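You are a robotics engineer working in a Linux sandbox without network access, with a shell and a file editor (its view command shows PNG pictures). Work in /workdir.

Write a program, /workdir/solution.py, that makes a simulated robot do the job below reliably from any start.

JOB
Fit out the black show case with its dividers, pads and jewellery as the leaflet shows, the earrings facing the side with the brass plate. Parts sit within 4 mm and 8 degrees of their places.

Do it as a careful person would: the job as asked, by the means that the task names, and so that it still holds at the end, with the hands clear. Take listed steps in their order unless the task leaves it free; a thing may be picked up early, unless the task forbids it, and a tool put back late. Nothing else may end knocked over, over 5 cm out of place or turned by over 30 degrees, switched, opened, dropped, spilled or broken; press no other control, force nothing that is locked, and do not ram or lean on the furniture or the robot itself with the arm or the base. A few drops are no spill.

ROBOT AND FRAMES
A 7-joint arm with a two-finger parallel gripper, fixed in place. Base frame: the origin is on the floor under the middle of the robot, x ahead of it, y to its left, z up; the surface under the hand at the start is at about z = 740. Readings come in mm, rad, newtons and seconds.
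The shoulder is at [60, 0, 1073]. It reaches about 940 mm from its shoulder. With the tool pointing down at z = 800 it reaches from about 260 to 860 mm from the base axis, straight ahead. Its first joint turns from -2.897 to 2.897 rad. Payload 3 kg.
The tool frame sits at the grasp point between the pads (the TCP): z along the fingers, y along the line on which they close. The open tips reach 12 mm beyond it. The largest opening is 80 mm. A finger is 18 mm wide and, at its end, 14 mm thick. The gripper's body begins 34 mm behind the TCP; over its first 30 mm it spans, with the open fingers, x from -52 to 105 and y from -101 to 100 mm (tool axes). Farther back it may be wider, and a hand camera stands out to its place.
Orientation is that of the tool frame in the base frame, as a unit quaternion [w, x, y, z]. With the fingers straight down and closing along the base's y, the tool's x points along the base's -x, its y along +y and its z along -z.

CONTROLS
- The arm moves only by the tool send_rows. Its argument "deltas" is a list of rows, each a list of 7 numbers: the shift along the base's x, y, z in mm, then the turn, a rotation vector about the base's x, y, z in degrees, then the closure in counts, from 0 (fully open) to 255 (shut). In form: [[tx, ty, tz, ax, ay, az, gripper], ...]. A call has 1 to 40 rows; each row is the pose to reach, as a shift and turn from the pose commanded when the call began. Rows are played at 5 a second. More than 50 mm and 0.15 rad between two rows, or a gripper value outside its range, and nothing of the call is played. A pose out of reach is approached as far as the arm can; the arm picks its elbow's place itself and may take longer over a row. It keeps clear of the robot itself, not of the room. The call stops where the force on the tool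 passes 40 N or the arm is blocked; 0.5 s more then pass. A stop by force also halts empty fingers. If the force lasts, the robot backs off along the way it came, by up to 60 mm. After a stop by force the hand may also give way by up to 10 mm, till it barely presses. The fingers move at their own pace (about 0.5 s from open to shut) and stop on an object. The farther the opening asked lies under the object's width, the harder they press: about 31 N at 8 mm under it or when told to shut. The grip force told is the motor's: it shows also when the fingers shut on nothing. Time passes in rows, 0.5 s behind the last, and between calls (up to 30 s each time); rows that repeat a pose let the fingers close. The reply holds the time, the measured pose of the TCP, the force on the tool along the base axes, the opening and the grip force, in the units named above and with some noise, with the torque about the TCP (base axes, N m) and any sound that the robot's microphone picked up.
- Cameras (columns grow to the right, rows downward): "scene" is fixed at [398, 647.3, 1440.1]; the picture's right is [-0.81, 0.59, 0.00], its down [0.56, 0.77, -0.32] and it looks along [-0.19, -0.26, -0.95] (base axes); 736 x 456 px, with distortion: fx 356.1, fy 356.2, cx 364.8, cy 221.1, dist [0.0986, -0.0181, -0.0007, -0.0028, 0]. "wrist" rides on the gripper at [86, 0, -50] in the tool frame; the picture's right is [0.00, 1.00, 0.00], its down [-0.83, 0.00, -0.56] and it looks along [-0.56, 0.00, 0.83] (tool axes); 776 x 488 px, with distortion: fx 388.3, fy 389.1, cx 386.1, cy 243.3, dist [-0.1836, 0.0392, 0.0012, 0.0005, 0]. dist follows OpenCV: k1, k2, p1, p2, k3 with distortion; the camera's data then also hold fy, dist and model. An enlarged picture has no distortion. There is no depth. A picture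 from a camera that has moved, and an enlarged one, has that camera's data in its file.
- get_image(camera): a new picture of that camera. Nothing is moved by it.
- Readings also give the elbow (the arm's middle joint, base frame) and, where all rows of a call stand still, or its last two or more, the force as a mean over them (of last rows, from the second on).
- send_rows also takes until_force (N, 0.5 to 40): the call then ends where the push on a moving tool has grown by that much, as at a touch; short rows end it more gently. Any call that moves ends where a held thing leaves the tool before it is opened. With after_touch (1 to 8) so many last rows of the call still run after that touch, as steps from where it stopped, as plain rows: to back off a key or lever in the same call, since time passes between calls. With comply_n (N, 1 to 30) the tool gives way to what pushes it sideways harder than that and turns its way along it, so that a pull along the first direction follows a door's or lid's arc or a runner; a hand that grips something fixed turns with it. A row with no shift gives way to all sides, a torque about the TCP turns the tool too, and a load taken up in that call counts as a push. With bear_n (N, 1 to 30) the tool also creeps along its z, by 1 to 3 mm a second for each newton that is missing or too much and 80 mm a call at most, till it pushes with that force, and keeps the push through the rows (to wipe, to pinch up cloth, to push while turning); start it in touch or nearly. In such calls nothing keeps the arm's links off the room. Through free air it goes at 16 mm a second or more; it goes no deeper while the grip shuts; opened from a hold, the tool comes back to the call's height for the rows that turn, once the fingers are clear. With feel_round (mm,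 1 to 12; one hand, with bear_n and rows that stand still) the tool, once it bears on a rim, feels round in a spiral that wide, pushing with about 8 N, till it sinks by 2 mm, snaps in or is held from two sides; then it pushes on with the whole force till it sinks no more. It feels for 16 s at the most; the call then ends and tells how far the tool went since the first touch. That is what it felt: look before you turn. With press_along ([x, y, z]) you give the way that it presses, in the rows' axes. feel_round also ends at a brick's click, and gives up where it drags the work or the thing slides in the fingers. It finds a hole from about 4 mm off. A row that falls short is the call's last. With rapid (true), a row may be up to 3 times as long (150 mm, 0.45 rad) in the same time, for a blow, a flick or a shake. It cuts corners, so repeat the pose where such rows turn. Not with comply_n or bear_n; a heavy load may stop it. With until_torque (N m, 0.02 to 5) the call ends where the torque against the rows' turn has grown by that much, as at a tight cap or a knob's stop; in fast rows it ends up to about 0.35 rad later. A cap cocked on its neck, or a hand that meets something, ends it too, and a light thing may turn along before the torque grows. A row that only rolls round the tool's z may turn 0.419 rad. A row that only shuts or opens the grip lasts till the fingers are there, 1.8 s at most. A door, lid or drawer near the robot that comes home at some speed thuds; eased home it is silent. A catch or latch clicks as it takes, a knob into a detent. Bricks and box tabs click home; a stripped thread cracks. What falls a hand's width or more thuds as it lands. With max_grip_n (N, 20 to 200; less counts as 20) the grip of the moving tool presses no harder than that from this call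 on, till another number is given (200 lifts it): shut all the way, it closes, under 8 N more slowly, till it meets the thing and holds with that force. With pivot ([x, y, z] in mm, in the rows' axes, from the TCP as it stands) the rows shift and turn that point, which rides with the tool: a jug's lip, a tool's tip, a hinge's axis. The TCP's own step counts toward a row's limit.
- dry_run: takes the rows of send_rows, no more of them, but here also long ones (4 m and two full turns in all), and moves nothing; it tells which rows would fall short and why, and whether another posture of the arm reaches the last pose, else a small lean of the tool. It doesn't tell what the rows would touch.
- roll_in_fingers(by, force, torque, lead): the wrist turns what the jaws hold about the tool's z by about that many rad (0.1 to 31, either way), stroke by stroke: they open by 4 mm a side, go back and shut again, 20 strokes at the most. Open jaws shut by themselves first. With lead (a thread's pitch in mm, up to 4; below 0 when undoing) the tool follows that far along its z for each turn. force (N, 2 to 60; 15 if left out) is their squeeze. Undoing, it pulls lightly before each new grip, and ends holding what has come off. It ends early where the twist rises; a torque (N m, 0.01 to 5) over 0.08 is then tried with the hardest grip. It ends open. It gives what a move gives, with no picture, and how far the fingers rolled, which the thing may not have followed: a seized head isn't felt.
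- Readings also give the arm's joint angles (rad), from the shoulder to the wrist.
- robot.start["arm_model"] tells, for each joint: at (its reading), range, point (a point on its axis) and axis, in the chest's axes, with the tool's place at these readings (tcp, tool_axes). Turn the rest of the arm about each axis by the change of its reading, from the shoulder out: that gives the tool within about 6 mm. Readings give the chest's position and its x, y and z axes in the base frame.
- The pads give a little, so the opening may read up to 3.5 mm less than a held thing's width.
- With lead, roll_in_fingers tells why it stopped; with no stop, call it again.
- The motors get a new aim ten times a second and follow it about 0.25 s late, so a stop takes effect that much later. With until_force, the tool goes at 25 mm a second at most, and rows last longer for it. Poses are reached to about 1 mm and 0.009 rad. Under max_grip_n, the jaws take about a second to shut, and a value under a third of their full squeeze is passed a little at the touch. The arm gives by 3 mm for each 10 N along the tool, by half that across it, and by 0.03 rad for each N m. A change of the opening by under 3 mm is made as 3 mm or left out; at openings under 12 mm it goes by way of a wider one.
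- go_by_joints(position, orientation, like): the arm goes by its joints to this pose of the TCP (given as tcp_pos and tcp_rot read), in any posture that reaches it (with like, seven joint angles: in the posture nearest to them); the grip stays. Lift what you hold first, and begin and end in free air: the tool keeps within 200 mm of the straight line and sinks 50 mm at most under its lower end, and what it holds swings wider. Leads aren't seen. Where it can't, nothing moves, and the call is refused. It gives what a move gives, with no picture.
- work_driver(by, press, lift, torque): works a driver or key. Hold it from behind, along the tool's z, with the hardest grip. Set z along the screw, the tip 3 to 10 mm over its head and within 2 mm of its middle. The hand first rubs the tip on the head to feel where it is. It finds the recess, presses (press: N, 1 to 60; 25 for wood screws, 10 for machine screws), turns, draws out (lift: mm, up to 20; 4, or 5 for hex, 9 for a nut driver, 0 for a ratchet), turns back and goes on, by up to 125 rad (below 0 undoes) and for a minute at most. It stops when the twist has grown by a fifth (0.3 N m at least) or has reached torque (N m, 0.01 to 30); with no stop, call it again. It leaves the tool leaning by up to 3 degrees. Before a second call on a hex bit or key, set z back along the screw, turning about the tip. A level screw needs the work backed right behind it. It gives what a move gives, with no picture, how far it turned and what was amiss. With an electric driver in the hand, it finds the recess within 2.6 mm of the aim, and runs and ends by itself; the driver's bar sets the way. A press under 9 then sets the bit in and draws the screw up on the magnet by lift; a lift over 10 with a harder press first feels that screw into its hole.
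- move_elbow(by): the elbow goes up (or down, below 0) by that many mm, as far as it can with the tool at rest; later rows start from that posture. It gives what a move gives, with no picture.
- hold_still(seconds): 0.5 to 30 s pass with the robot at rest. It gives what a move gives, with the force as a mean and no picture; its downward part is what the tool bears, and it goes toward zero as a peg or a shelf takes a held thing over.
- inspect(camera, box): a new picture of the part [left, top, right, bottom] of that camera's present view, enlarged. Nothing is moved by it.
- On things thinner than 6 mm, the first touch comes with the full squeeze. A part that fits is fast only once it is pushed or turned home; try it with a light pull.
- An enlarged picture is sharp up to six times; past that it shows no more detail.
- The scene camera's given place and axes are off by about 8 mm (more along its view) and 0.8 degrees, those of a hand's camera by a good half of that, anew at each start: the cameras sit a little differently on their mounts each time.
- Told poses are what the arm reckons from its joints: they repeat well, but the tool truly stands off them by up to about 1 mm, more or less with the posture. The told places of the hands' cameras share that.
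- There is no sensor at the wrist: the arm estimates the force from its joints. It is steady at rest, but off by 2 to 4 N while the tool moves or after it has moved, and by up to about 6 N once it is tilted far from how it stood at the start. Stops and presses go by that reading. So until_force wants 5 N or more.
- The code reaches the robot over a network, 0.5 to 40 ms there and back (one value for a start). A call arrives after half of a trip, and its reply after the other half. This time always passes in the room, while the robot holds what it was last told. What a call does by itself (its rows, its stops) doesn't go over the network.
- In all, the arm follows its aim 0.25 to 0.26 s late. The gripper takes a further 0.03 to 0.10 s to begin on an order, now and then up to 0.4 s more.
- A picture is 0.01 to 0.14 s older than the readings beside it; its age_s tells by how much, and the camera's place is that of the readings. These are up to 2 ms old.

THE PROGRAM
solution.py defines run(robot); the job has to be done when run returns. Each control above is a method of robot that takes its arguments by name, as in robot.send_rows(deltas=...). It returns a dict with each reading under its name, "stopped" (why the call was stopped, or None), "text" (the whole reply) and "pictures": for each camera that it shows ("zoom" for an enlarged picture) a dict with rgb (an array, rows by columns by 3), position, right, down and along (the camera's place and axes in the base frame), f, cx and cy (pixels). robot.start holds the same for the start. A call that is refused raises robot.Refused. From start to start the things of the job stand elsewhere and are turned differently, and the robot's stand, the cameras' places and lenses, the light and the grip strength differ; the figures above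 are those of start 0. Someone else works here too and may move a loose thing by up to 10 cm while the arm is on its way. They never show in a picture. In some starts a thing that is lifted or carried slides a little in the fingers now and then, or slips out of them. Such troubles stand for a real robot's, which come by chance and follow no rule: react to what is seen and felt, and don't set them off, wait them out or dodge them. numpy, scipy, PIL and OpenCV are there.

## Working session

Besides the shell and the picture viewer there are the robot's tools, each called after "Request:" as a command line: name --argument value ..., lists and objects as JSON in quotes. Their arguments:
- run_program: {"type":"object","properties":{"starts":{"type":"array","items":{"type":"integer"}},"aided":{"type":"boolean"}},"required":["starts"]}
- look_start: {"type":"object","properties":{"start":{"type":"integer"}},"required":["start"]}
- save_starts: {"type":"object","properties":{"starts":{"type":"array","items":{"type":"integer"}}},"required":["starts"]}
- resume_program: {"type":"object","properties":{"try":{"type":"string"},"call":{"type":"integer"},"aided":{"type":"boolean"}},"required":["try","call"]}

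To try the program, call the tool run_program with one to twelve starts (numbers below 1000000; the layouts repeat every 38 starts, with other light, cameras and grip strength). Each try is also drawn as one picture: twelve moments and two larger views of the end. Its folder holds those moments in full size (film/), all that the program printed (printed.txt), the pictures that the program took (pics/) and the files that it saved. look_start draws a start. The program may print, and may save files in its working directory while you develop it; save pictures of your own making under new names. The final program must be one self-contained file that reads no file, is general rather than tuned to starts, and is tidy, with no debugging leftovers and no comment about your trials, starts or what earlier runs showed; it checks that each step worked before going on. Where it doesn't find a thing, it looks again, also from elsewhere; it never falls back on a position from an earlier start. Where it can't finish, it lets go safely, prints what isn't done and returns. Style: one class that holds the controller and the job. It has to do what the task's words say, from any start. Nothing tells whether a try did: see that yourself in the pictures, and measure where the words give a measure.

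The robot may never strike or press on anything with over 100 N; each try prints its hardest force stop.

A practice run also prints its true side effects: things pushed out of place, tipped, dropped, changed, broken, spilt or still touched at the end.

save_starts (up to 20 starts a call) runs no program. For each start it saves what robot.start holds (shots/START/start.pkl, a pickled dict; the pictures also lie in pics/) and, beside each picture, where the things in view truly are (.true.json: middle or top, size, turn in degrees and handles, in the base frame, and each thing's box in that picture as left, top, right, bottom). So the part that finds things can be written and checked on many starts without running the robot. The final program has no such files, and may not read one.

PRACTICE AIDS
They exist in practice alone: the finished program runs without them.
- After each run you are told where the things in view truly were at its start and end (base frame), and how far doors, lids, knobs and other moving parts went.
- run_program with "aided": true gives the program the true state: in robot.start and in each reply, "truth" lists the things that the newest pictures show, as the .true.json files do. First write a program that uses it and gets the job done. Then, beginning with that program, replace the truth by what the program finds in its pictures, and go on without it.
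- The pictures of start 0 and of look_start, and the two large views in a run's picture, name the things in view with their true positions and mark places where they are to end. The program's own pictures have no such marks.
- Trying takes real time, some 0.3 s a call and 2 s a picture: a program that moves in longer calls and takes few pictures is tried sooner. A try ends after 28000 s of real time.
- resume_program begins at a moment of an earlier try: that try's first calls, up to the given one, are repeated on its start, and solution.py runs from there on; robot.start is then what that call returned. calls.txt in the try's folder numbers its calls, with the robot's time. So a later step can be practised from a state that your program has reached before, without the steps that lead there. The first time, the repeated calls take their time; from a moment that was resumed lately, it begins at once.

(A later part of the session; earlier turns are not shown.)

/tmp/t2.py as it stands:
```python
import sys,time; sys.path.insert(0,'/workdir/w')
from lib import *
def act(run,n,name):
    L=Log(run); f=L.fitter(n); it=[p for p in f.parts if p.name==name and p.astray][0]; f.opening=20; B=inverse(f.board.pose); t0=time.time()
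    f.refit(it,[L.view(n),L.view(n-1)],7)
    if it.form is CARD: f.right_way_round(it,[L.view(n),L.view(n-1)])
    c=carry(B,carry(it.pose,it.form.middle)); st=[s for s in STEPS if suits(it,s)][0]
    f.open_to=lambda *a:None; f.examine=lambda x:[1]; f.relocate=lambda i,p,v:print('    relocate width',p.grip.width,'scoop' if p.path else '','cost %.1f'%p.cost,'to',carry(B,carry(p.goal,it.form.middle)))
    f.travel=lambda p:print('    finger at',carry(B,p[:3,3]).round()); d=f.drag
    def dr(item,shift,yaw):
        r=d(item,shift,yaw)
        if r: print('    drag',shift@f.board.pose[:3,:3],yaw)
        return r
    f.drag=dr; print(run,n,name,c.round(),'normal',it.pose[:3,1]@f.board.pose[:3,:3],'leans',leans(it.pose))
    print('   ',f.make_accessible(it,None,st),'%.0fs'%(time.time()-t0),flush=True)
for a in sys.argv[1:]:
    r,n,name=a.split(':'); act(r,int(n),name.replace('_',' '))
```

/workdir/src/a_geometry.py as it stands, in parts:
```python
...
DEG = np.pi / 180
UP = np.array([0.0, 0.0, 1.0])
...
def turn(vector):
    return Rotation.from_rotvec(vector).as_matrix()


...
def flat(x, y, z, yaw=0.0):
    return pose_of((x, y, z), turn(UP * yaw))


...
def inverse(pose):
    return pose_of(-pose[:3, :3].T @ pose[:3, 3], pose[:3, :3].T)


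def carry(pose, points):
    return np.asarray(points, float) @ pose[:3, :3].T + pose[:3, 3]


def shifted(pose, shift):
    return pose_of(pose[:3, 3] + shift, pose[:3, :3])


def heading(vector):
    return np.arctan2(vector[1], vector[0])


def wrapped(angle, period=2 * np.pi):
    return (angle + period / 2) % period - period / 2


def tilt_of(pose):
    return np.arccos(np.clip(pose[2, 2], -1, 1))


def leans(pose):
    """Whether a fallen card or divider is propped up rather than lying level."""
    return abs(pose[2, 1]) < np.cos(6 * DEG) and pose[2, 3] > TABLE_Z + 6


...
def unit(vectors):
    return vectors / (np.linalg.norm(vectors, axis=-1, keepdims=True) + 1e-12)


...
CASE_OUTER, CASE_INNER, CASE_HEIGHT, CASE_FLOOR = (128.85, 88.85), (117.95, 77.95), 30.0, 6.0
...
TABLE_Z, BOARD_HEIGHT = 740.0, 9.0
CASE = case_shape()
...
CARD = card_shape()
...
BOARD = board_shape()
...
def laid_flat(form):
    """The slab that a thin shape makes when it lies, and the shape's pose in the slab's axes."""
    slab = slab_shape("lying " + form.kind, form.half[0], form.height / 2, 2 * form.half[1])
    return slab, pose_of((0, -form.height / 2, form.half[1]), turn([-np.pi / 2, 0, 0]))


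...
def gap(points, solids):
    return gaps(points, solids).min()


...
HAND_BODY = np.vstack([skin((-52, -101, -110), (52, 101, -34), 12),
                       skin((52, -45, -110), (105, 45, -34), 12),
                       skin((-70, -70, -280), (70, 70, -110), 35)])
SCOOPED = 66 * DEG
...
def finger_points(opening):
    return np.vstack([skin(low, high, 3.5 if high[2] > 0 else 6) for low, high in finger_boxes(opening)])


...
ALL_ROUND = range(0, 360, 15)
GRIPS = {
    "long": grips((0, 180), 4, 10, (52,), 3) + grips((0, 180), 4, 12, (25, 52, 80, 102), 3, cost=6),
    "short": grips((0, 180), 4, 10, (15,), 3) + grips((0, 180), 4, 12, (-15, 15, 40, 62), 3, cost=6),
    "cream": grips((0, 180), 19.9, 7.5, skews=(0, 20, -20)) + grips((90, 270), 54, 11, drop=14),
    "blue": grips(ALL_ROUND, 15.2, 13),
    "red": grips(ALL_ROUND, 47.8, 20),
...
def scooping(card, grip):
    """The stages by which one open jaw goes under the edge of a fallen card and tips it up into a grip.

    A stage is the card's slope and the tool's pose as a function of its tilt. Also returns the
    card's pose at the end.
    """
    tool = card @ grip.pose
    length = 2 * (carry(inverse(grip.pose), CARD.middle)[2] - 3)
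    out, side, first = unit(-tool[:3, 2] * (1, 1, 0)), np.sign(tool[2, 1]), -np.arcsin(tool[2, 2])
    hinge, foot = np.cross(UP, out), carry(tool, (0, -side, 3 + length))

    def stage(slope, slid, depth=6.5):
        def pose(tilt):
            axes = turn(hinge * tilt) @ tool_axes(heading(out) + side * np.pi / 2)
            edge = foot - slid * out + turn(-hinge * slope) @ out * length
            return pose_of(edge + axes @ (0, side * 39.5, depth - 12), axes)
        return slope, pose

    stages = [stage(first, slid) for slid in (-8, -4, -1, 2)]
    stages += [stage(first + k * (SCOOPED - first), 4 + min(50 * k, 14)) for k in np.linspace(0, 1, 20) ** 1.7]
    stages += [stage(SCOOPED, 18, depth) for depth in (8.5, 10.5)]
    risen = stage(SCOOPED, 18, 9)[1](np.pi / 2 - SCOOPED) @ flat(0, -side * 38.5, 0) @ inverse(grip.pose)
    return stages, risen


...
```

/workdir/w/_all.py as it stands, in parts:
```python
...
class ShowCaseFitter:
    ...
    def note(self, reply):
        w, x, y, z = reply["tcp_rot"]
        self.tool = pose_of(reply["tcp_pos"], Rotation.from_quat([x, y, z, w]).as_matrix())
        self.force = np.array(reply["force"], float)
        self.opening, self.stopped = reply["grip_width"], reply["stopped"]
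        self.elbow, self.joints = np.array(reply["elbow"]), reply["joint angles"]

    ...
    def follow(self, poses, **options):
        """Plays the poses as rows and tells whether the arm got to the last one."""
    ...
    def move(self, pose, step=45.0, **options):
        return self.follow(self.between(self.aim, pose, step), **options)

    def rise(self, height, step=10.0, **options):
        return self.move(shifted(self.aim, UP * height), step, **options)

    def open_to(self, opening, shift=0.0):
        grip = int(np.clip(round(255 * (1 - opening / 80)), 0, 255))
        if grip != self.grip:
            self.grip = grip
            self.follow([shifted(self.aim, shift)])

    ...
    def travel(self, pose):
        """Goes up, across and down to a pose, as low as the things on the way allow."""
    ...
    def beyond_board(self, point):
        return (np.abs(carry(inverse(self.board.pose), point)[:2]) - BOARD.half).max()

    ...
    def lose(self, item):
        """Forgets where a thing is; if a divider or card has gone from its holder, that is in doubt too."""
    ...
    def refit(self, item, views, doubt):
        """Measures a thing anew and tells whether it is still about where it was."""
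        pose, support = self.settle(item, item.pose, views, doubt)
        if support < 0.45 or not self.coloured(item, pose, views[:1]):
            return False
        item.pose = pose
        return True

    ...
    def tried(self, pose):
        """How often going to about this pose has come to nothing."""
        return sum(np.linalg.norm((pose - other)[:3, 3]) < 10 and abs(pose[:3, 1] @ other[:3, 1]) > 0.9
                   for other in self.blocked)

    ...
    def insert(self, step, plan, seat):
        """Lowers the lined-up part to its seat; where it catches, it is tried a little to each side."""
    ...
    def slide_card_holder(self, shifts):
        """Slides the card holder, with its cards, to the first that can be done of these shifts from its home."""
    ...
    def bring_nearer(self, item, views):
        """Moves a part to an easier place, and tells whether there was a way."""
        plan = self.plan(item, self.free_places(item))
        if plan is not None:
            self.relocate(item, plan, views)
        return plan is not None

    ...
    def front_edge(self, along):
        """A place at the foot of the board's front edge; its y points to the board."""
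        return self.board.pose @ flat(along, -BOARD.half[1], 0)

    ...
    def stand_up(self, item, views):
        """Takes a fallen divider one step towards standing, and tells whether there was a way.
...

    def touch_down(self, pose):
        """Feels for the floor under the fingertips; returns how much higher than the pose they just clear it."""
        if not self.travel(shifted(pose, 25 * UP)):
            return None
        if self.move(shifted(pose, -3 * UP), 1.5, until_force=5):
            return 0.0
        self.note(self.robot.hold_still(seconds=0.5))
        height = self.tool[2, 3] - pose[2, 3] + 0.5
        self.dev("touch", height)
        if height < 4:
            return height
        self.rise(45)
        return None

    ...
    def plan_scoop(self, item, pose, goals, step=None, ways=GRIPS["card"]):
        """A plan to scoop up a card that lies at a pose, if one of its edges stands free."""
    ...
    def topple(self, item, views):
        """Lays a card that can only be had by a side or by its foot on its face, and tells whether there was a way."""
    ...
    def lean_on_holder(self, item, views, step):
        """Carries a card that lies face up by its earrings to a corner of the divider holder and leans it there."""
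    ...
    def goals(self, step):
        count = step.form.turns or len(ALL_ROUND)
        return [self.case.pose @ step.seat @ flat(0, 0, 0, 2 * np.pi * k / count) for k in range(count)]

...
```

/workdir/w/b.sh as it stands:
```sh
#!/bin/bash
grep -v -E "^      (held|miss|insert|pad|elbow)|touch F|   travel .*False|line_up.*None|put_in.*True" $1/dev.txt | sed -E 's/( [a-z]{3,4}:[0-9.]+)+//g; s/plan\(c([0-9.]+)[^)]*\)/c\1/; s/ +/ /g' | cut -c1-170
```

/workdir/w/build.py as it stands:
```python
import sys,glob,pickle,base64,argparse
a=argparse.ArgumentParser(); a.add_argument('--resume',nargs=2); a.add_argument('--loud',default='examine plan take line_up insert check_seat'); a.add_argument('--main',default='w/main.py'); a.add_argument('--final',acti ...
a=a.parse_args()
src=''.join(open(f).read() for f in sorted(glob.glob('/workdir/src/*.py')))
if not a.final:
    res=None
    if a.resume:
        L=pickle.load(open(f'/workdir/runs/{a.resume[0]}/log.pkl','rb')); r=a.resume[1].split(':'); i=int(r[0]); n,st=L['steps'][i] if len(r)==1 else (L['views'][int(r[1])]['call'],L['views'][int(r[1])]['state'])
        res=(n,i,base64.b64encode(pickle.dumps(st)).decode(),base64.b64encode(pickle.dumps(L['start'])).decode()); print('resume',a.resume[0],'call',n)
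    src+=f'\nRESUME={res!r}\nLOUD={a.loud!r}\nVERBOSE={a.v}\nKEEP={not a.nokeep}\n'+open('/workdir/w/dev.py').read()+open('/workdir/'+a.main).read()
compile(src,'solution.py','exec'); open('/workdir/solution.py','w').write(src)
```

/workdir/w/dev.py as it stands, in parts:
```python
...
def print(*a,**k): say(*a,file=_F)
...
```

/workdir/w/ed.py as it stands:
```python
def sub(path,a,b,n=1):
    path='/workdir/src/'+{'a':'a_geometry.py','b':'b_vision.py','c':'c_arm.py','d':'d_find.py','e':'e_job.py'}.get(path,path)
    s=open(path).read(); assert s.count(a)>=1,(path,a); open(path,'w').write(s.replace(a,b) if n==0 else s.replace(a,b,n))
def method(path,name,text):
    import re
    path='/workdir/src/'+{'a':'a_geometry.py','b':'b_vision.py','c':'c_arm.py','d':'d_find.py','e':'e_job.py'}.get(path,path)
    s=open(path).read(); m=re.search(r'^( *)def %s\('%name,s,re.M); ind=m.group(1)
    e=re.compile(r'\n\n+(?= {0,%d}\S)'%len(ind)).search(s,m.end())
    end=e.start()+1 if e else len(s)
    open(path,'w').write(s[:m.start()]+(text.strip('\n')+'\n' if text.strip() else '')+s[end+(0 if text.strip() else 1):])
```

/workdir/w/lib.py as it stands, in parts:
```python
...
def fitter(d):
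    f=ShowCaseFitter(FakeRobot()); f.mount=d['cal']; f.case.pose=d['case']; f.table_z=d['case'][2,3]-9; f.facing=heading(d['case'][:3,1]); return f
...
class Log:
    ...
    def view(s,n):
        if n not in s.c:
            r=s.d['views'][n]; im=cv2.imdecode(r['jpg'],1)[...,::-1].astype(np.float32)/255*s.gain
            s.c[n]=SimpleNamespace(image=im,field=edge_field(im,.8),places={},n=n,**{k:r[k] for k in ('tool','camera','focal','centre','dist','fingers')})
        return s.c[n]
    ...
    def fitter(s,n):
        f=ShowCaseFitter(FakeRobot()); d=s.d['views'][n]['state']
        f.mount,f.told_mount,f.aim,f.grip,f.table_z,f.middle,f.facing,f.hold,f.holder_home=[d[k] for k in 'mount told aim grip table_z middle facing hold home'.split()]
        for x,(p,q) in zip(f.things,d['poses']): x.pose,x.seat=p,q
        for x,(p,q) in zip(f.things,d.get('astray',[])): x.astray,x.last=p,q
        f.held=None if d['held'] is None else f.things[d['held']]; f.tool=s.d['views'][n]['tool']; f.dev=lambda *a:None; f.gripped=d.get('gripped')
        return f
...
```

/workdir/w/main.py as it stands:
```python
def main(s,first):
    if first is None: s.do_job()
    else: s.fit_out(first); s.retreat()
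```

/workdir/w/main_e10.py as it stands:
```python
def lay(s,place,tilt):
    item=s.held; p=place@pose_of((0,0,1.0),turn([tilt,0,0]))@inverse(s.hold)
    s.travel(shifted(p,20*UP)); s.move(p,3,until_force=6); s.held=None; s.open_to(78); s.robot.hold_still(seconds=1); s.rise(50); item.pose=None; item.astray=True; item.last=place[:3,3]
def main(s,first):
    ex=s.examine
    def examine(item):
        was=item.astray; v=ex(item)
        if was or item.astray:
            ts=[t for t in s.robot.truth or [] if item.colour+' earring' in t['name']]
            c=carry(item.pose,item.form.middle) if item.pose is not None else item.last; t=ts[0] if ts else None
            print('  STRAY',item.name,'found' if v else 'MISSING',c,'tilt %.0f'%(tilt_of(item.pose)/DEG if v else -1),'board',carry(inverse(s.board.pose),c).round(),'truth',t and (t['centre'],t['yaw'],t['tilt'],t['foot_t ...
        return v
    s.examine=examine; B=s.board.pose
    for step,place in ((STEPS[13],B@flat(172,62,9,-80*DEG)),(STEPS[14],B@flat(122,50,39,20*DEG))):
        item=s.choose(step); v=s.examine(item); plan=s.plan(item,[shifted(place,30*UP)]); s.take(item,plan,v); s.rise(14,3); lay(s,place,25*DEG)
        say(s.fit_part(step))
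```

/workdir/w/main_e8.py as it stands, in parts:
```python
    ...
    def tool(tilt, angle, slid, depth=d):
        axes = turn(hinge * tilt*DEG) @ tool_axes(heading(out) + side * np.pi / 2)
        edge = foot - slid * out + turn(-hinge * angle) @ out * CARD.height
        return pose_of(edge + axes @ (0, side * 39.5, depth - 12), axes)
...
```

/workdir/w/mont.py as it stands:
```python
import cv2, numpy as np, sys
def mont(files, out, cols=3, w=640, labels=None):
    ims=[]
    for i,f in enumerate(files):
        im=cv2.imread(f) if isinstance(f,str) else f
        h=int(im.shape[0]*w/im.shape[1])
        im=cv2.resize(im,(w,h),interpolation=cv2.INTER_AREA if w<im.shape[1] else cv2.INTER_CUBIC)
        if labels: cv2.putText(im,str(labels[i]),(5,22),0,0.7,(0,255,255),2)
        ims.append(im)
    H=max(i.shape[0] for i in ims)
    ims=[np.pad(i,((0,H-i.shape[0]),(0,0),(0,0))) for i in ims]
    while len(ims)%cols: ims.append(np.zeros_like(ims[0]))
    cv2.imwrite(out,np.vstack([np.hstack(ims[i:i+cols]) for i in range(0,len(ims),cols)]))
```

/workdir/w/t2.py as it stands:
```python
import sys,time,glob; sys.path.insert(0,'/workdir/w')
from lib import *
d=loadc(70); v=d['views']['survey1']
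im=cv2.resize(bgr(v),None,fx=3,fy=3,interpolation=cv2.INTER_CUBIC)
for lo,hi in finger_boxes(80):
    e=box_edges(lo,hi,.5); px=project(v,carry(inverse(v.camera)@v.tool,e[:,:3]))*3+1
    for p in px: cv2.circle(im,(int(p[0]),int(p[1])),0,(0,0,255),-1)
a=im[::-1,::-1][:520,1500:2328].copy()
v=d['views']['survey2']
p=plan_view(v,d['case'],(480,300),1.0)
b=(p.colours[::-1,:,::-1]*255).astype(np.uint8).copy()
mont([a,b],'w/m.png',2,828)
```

View /workdir/w/m.png

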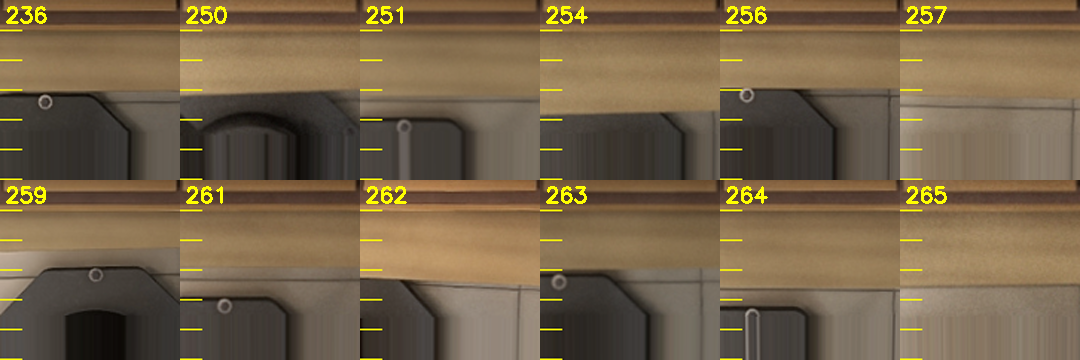

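```bash
cd /workdir; cat > /tmp/e.py <<'E'
import sys; sys.path.insert(0,'/workdir/w')
from ed import *
method('e','drag','''
    def drag(self, item, shift, yaw=0.0):
        """Draws a fallen thing over its floor with shut fingers, and tells whether there was room.

        They press on one that lies level, which lags a little behind them, and push one that leans.
        """
        middle, fingers = carry(item.pose, item.form.middle), finger_points(0)
        start, way = middle + 4 * unit(shift), flat(*middle + 20 * unit(shift), heading(shift))
        if leans(item.pose):
            back = 19 - ((carry(item.pose, item.form.edges[:, :3]) - middle) @ unit(shift)).min()
            start = (*(middle - back * unit(shift))[:2], self.table_z + BOARD_HEIGHT)
        course = [flat(*start + k * shift, heading(item.pose[:3, 0]) + k * yaw) for k in np.linspace(0, 1.2, 25)]
        for grip in () if self.tried(way) else GRIPS["drag"]:
            path = [pose @ grip.pose for pose in course]
            if (self.room(path[:1], fingers, [item]) > 1 and all(map(self.in_reach, path[::6]))
                    and self.room(path[::6], HAND_BODY, [item]) > 5 and self.room(path[::3], fingers, [item]) > 1):
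                self.blocked.append(way)
                self.open_to(0)
                if self.travel(shifted(path[0], 45 * UP)):
                    self.move(shifted(path[0], -8 * UP), 1.5, until_force=5)
                    sunk = (self.aim - path[0])[2, 3] * UP
                    self.follow([shifted(pose, sunk) for pose in path[:1] * 4 + path], bear_n=5,
                                press_along=[0, 0, -1], until_force=12)
                    self.dev("drag", shift @ self.board.pose[:3, :3], yaw, sunk[2], (self.tool - path[-1])[:3, 3])
                    self.aim, item.pose = self.tool, shifted(item.pose, shift)
                    self.rise(45)
                self.lose(item)
                return True
        return False
''')
method('e','drag_towards','''
    def drag_towards(self, item, targets, heads=None):
        """Drags a thing on the board into the open and nearer to a target, and tells whether there was a way.

        Where there is room, it is also turned so that its top heads a given way.
        """
        middle = carry(item.pose, item.form.middle)
        points, solids = carry(item.pose, item.form.edges[::3, :3]) - middle, self.solids([item, self.board])
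        yaws, options = [0.0], []
        if heads is not None and not leans(item.pose):
            yaws.append(np.clip(wrapped(heads - heading(item.pose[:3, 2])), -1.2, 1.2))
        shifts = [turn(UP * way * DEG) @ (length, 0, 0) for way, length in product(ALL_ROUND, (35, 70))]
        shifts += [(target - middle) * (1, 1, 0) for target in targets if np.hypot(*(target - middle)[:2]) < 80]
        for shift, yaw in product(shifts, yaws):
            sweep = [carry(flat(*middle + k * shift, k * yaw), points) for k in np.linspace(0, 1, 8)]
            room = gap(sweep[-1] * (1, 1, 0) + (self.table_z + BOARD_HEIGHT + 4) * UP, solids)
            left = min(np.hypot(*(target - middle - shift)[:2]) for target in targets)
            if (gap(np.vstack(sweep), solids) > min(gap(sweep[0], solids), 1) - 1.5
                    and self.beyond_board(middle + shift) < -12):
                options.append((left + 4 * max(0.0, 25 - room) - 30 * abs(yaw), len(options), shift, yaw))
        return any(self.drag(item, shift, yaw) for _, _, shift, yaw in sorted(options)[:48])
''')
method('e','recover_card','''
    def steepen(self, item):
        """Pushes the foot of a card that leans on the case's rim nearer, so that its top stands free."""
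        points = carry(inverse(self.case.pose) @ item.pose, CARD.edges[:, :3])
        foot = gap(points[points[:, 2] < points[:, 2].min() + 4], CASE.solids)
        uphill = -unit(item.pose[:3, 1] * np.sign(item.pose[2, 1]) * (1, 1, 0))
        return (points[:, 2].min() < 4 and points[:, 2].max() > CASE_HEIGHT + 1.5 and 28 < foot < 62
                and self.drag(item, uphill * (foot - 16) / 1.2))

    def drag_card(self, item, step):
        """Drags a card into the open, and one on its face on until its top stands out over the board's edge."""
        points = carry(inverse(self.case.pose) @ item.pose, CARD.edges[:, :3])
        sunk = (np.abs(points) < (*CASE_INNER, CASE_HEIGHT - 3)).all(1).any()
        if sunk or abs(item.pose[2, 1]) < 0.5 or self.beyond_board(carry(item.pose, CARD.middle)) > 0:
            return False
        inset = 16 if item.pose[2, 1] > 0 else 90
        places = [self.front_edge(along) @ flat(0, inset, BOARD_HEIGHT + 3) for along in (330, 380, 280, -330)]
        lying = flat(0, 0, 0, np.pi) @ laid_flat(CARD)[1] @ flat(0, 0, 0, np.pi)
        ledges = [place for place in places if self.plan_scoop(item, place @ lying, self.goals(step), step)]
        return self.drag_towards(item, [place[:3, 3] for place in ledges or places],
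                                 heading(-self.board.pose[:3, 1]) if ledges else None)

    def drag_divider(self, item):
        """Drags a divider into the open. On the narrow strip of table by the board, only one end is swung out."""
        lie = inverse(self.board.pose) @ item.pose
        _, y, z = carry(lie, item.form.middle)
        if z > 5:
            return self.drag_towards(item, carry(self.board.pose, [(-200, -110, 0), (200, -110, 0)]))
        way = BOARD.half[1] + 23 - abs(y)
        return 0 < way < 16 and self.drag(item, way * np.sign(y) * self.board.pose[:3, 1],
                                          np.copysign(11 / item.form.half[0], lie[0, 0] * lie[1, 0]))
''')
method('e','make_accessible','''
    def make_accessible(self, item, views, step):
        """Does something about a part that no grip serves, and tells whether there was a way.

        A fallen card is brought to where it can be scooped up: gripped edge to edge, it would buckle.
        """
        fallen = item.form.thin and tilt_of(item.pose) > 20 * DEG
        if item.form is not CARD:
            return self.stand_up(item, views) or self.drag_divider(item) if fallen else self.bring_nearer(item, views)
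        if not fallen:
            return self.slide_card_holder([-way * self.board.pose[:3, 1] for way in (140, 100, 60)])
        return (item.pose[2, 1] < -0.7 and self.lean_on_holder(item, views, step)
                or self.drag_card(item, step) or self.steepen(item) or self.topple(item, views))
''')
E
python /tmp/e.py
export OMP_NUM_THREADS=1; (python /tmp/t2.py 038_start251:6:black_card 036_start254:107:black_card 036_start254:123:black_card > /tmp/o1 2>&1 & python /tmp/t2.py 036_start267:49:pale_wood_short > /tmp/o2 2>&1; wait); cat /tmp/o1 /tmp/o2
python w/build.py --resume 022_start251 13 --main w/main_e10.py --loud "take relocate topple lean_on_holder drag_towards steepen put_in check_seat"
```

```text
038_start251 6 black card [154.  60.  25.] normal [ 0.49 -0.    0.87] leans True
Traceback (most recent call last):
  File "/tmp/t2.py", line 17, in <module>
    r,n,name=a.split(':'); act(r,int(n),name.replace('_',' '))
                           ~~~^^^^^^^^^^^^^^^^^^^^^^^^^^^^^^^^
  File "/tmp/t2.py", line 15, in act
    print('   ',f.make_accessible(it,None,st),'%.0fs'%(time.time()-t0),flush=True)
                ~~~~~~~~~~~~~~~~~^^^^^^^^^^^^
  File "/workdir/w/_all.py", line 1917, in make_accessible
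    or self.drag_card(item, step) or self.steepen(item) or self.topple(item, views))
                                     ~~~~~~~~~~~~^^^^^^
  File "/workdir/w/_all.py", line 1881, in steepen
    and self.drag(item, uphill * (foot - 16) / 1.2))
        ~~~~~~~~~^^^^^^^^^^^^^^^^^^^^^^^^^^^^^^^^^^
TypeError: act.<locals>.dr() missing 1 required positional argument: 'yaw'
036_start267 49 pale wood short [ 293. -180.    3.] normal [-0.   -0.22 -0.98] leans False
    False 159s
resume 022_start251 call 389
```

Request:
resume_program --try "022_start251" --call 389 --aided true

```text
start 251: the program ran to its end; ended at 1551 s after 580 calls; force stops 1, the hardest at 40 N; side effects: none; picture: runs/039_start251/film.png
truly, at the start (base frame, mm): black show case middle [527.0, 406.0, 764.0], turned -45.0 degrees; long divider middle [429.0, 306.0, 765.0], turned -45.0 degrees; short divider middle [404.0, 282.0, 765.0], turned -45.0 degrees; short divider middle [379.0, 257.0, 765.0], turned -45.0 degrees; cream slotted pad middle [445.0, 596.0, 758.0], turned -41.0 degrees; pink earring card middle [818.0, 180.0, 785.0], turned -45.0 degrees; cream slotted pad middle [340.0, 656.0, 758.0], turned -45.0 degrees; black earring card middle [698.0, 300.0, 785.0], turned -45.0 degrees; cream slotted pad middle [346.0, 480.0, 758.0], turned 135.0 degrees; teal earring card middle [758.0, 240.0, 785.0], turned -45.0 degrees; blue finger pad middle [283.0, 560.0, 770.0], turned -73.0 degrees; gold band ring middle [225.0, 452.0, 753.0], turned 173.0 degrees; narrow gold bangle middle [145.0, 547.0, 755.0], turned -171.0 degrees; blue finger pad middle [623.0, 218.0, 770.0], turned -45.0 degrees; silver band ring middle [736.0, 168.0, 753.0], turned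 96.0 degrees; narrow silver bangle middle [509.0, 87.0, 754.0], turned -101.0 degrees
truly, at the end (base frame, mm): black show case middle [526.0, 407.0, 764.0], turned -45.0 degrees; long divider middle [526.0, 407.0, 766.0], turned -45.0 degrees; short divider middle [555.0, 378.0, 766.0], turned -135.0 degrees; short divider middle [498.0, 435.0, 766.0], turned -135.0 degrees; cream slotted pad middle [555.0, 436.0, 764.0], turned -45.0 degrees; pink earring card middle [818.0, 180.0, 785.0], turned -45.0 degrees; cream slotted pad middle [611.0, 378.0, 764.0], turned 135.0 degrees; black earring card middle [552.0, 434.0, 794.0], turned -45.0 degrees; cream slotted pad middle [497.0, 492.0, 764.0], turned 135.0 degrees; teal earring card middle [609.0, 375.0, 794.0], turned -45.0 degrees; blue finger pad middle [441.0, 435.0, 776.0], turned -45.0 degrees; gold band ring middle [442.0, 435.0, 764.0], turned 157.0 degrees; narrow gold bangle middle [498.0, 379.0, 778.0], turned 159.0 degrees; blue finger pad middle [555.0, 322.0, 776.0], turned -45.0 degrees; silver band ring middle [555.0, 323.0, 764.0], turned 96.0 degrees; narrow silver bangle middle [498.0, 378.0, 766.0], turned -88.0 degrees
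True
True
seated 15 real 1041
```

```bash
cd /workdir; bash w/b.sh runs/039_start251 | grep -v "relocate\|retreat\|view_of" | cut -c1-150 | head -70
```

```text
 take black card c0.4 -> True open 1.0 v1
== step 13 card/black call 406 t 570 real 21
 STRAY black card found [632.15 291.46 763.81] tilt 61 board [155. 58. 25.] truth ([632.0, 292.0, 764.0], -135.0, 60, [746.0, 782.0])
 drag_towards black card -2.35 -> False v6
 drag [-27.78 0.2 -0.01] 0 -1.83 [ 3.2 -4.39 0.77]
 steepen black card -> True v6
 STRAY black card found [619.69 303.19 772.49] tilt 41 board [138. 58. 34.] truth ([619.0, 304.0, 772.0], -135.0, 41, [747.0, 798.0])
 take black card c3.1 -> False open 22.1 v11
 refit black card 7 -> False v13
 STRAY black card found [660.65 262.86 747.33] tilt 90 board [195. 58. 9.] truth ([661.0, 263.0, 752.0], -135.0, 90, [749.0, 754.0])
 lean_on_holder black card card/black -> False v18
 ! call 538 stopped in row 30: the force on the tool passed its limit at 40 N (the readings are from after the stop); the commanded pose is now the me
 drag [ 34.91 -60.67 0.06] 0 4.17 [0.93 1.24 3.87]
 drag_towards black card None -> True v18
 STRAY black card found [640.37 188.74 748.01] tilt 90 board [233. -9. 9.] truth ([641.0, 189.0, 752.0], -133.0, 90, [749.0, 754.0])
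 take black card c1.5 -> True open 30.7 v24
 lean_on_holder black card card/black -> True v24
 STRAY black card found [325.25 291.99 758.44] tilt 72 board [ -63. -158. 20.] truth ([325.0, 293.0, 761.0], -136.0, 72, [749.0, 773.0])
 take black card c9.5 -> True open 1.0 v26
 seat [-5.39 -1.42 -0.35] 4.43 0.656
 seat [-5.35 -1.63 0.1 ] 4.79 0.549
 seat [-5.84 -2.06 -0.08] 4.04 0.607
 check_seat black card card/black -> False v38
 STRAY black card found [548.9 437.69 792.77] tilt 4 board [ -7. 103. 54.] truth ([548.0, 437.0, 794.0], -45.0, 4, [762.0, 826.0])
 seat [-5.45 -1.41 -0.63] 3.83 0.637
 seat [-5.44 -1.44 -0.19] 4.36 0.569
 seat [-5.85 -2.03 -0.76] 3.11 0.579
 check_seat black card card/black -> False v43
 take black card c0.4 -> True open 1.0 v44
 seat [-0.89 -0.75 -0.4 ] 5.06 0.691
 check_seat black card card/black -> True v50
 take teal card c0.6 -> True open 1.0 v52
== step 14 card/teal call 725 t 1107 real 583
 STRAY teal card found [604.27 277.26 766.39] tilt 90 board [145. 29. 28.] truth ([604.0, 278.0, 766.0], -45.0, 90, [747.0, 786.0])
 drag [ -0.1 -70. 0.05] 0 -1.73 [-0.54 0.58 -1.73]
 drag_towards teal card -2.35 -> True v56
 STRAY teal card found [563.41 208.04 752.44] tilt 90 board [165. -49. 14.] truth ([563.0, 209.0, 752.0], -29.0, 90, [749.0, 754.0])
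 drag [ 49.43 -49.57 0.05] -0.271 -1.24 [-0.01 -0.04 -1.14]
 drag_towards teal card -2.35 -> True v61
 STRAY teal card found [566.89 128.2 752.26] tilt 90 board [ 224. -103. 14.] truth ([567.0, 129.0, 752.0], -51.0, 90, [749.0, 754.0])
 drag [ 56.05 -50.6 0.06] 0.103 -0.96 [-4.94 90.39 -1.06]
 drag_towards teal card -2.35 -> True v65
 STRAY teal card found [566.86 128.01 752.2 ] tilt 90 board [ 224. -104. 14.] truth ([567.0, 128.0, 752.0], -51.0, 90, [749.0, 754.0])
 drag [ 67.59 -18.21 0.03] 0.101 -1 [-0.26 -0.2 -1. ]
 drag_towards teal card -2.35 -> True v69
 STRAY teal card found [602.41 63.56 752.74] tilt 90 board [ 295. -124. 14.] truth ([602.0, 64.0, 752.0], -43.0, 90, [749.0, 754.0])
 drag [ 35.25 -29.92 0.03] -0.0388 -1.54 [-0.65 0.22 -1.44]
 drag_towards teal card -2.35 -> True v73
 STRAY teal card found [606.39 10.3 751.54] tilt 90 board [ 335. -159. 13.] truth ([607.0, 11.0, 752.0], -45.0, 90, [749.0, 754.0])
 touch 1.52
 take teal card c2.9 -> True open 1.0 v77
 seat [ 1.27 -1.74 0.03] 5.23 0.803
 check_seat teal card card/teal -> True v83
end t 1551 real 1041
```

```bash
cd /workdir; cat > /tmp/e.py <<'E'
import sys; sys.path.insert(0,'/workdir/w')
from ed import *
method('e','touch_down','''
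    def touch_down(self, pose, most=4.0):
        """Feels for what is under the fingertips; returns how much higher than the pose they just clear it."""
        if self.travel(shifted(pose, 35 * UP)) and self.move(shifted(pose, (most + 4) * UP), 3, until_force=7):
            if self.move(shifted(pose, -most * UP), 0.7, until_force=5):
                return 0.0
            self.note(self.robot.hold_still(seconds=0.5))
            height = self.tool[2, 3] - pose[2, 3] + 0.5
            self.dev("touch", height)
            if height < most:
                return height
        self.rise(45)
        return None
''')
sub('e','''                if self.travel(shifted(path[0], 45 * UP)):
                    self.move(shifted(path[0], -8 * UP), 1.5, until_force=5)
                    sunk = (self.aim - path[0])[2, 3] * UP
                    self.follow([shifted(pose, sunk) for pose in path[:1] * 4 + path], bear_n=5,
                                press_along=[0, 0, -1], until_force=12)
                    self.dev("drag", shift @ self.board.pose[:3, :3], yaw, sunk[2], (self.tool - path[-1])[:3, 3])
''','''                height = self.touch_down(path[0], 8)
                if height is not None:
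                    self.follow([shifted(pose, (height - 0.5) * UP) for pose in path[:1] * 4 + path], bear_n=5,
                                press_along=[0, 0, -1], until_force=14)
                    self.dev("drag", shift @ self.board.pose[:3, :3], yaw, height, (self.tool - path[-1])[:3, 3])
''')
sub('e','np.linspace(0, 1.2, 25)','np.linspace(0, 1.15, 25)'); sub('e','(foot - 16) / 1.2','(foot - 16) / 1.15')
sub('a','''    stages = [stage(first, slid) for slid in (-8, -4, -1, 2)]
    stages += [stage(first + k * (SCOOPED - first), 4 + min(50 * k, 14)) for k in np.linspace(0, 1, 20) ** 1.7]
    stages += [stage(SCOOPED, 18, depth) for depth in (8.5, 10.5)]
    risen = stage(SCOOPED, 18, 9)[1]''','''    # The foot of a flat card gives way as it is tipped up; that of a steep one doesn't.
    push = np.interp(first, (0.35, 0.65), (18, 3))
    stages = [stage(first, slid) for slid in (-8, -4, -1, 2)]
    stages += [stage(first + k * (SCOOPED - first), min(4 + 50 * k, push)) for k in np.linspace(0, 1, 20) ** 1.7]
    stages += [stage(SCOOPED, push, depth) for depth in (8.5, 10.5)]
    risen = stage(SCOOPED, push, 9)[1]''')
E
python /tmp/e.py; cat > /tmp/t.py <<'E'
import sys; sys.path.insert(0,'/workdir/w')
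from lib import *
L=Log('036_start267'); f=L.fitter(49); it=[p for p in f.parts if p.astray][0]; f.opening=20; f.refit(it,[L.view(49),L.view(48)],7)
f.open_to=lambda *a:None; f.touch_down=lambda p,m:print('touch',carry(inverse(f.board.pose),p[:3,3])); room=f.room; n=[0]
def r(*a):
    x=room(*a); n[0]+=1
    if n[0]<8: print(len(a[0]),len(a[1]),round(x,1))
    return x
f.room=r; print(it.pose[2,3],leans(it.pose),f.drag_divider(it))
E
OMP_NUM_THREADS=1 python /tmp/t.py
```

```text
1 852 -5.7
1 852 -2.6
1 852 -0.6
1 852 -5.7
1 852 -5.7
1 852 -5.2
1 852 -5.7
744.0611251759794 False False
```

```bash
cd /workdir; cp -r src /tmp/src_040; python w/build.py --main w/main_d.py --loud "take topple lean_on_holder drag_towards steepen put_in check_seat drag_divider stand_up bring_nearer push_upright"
```

```text
(no output)
```

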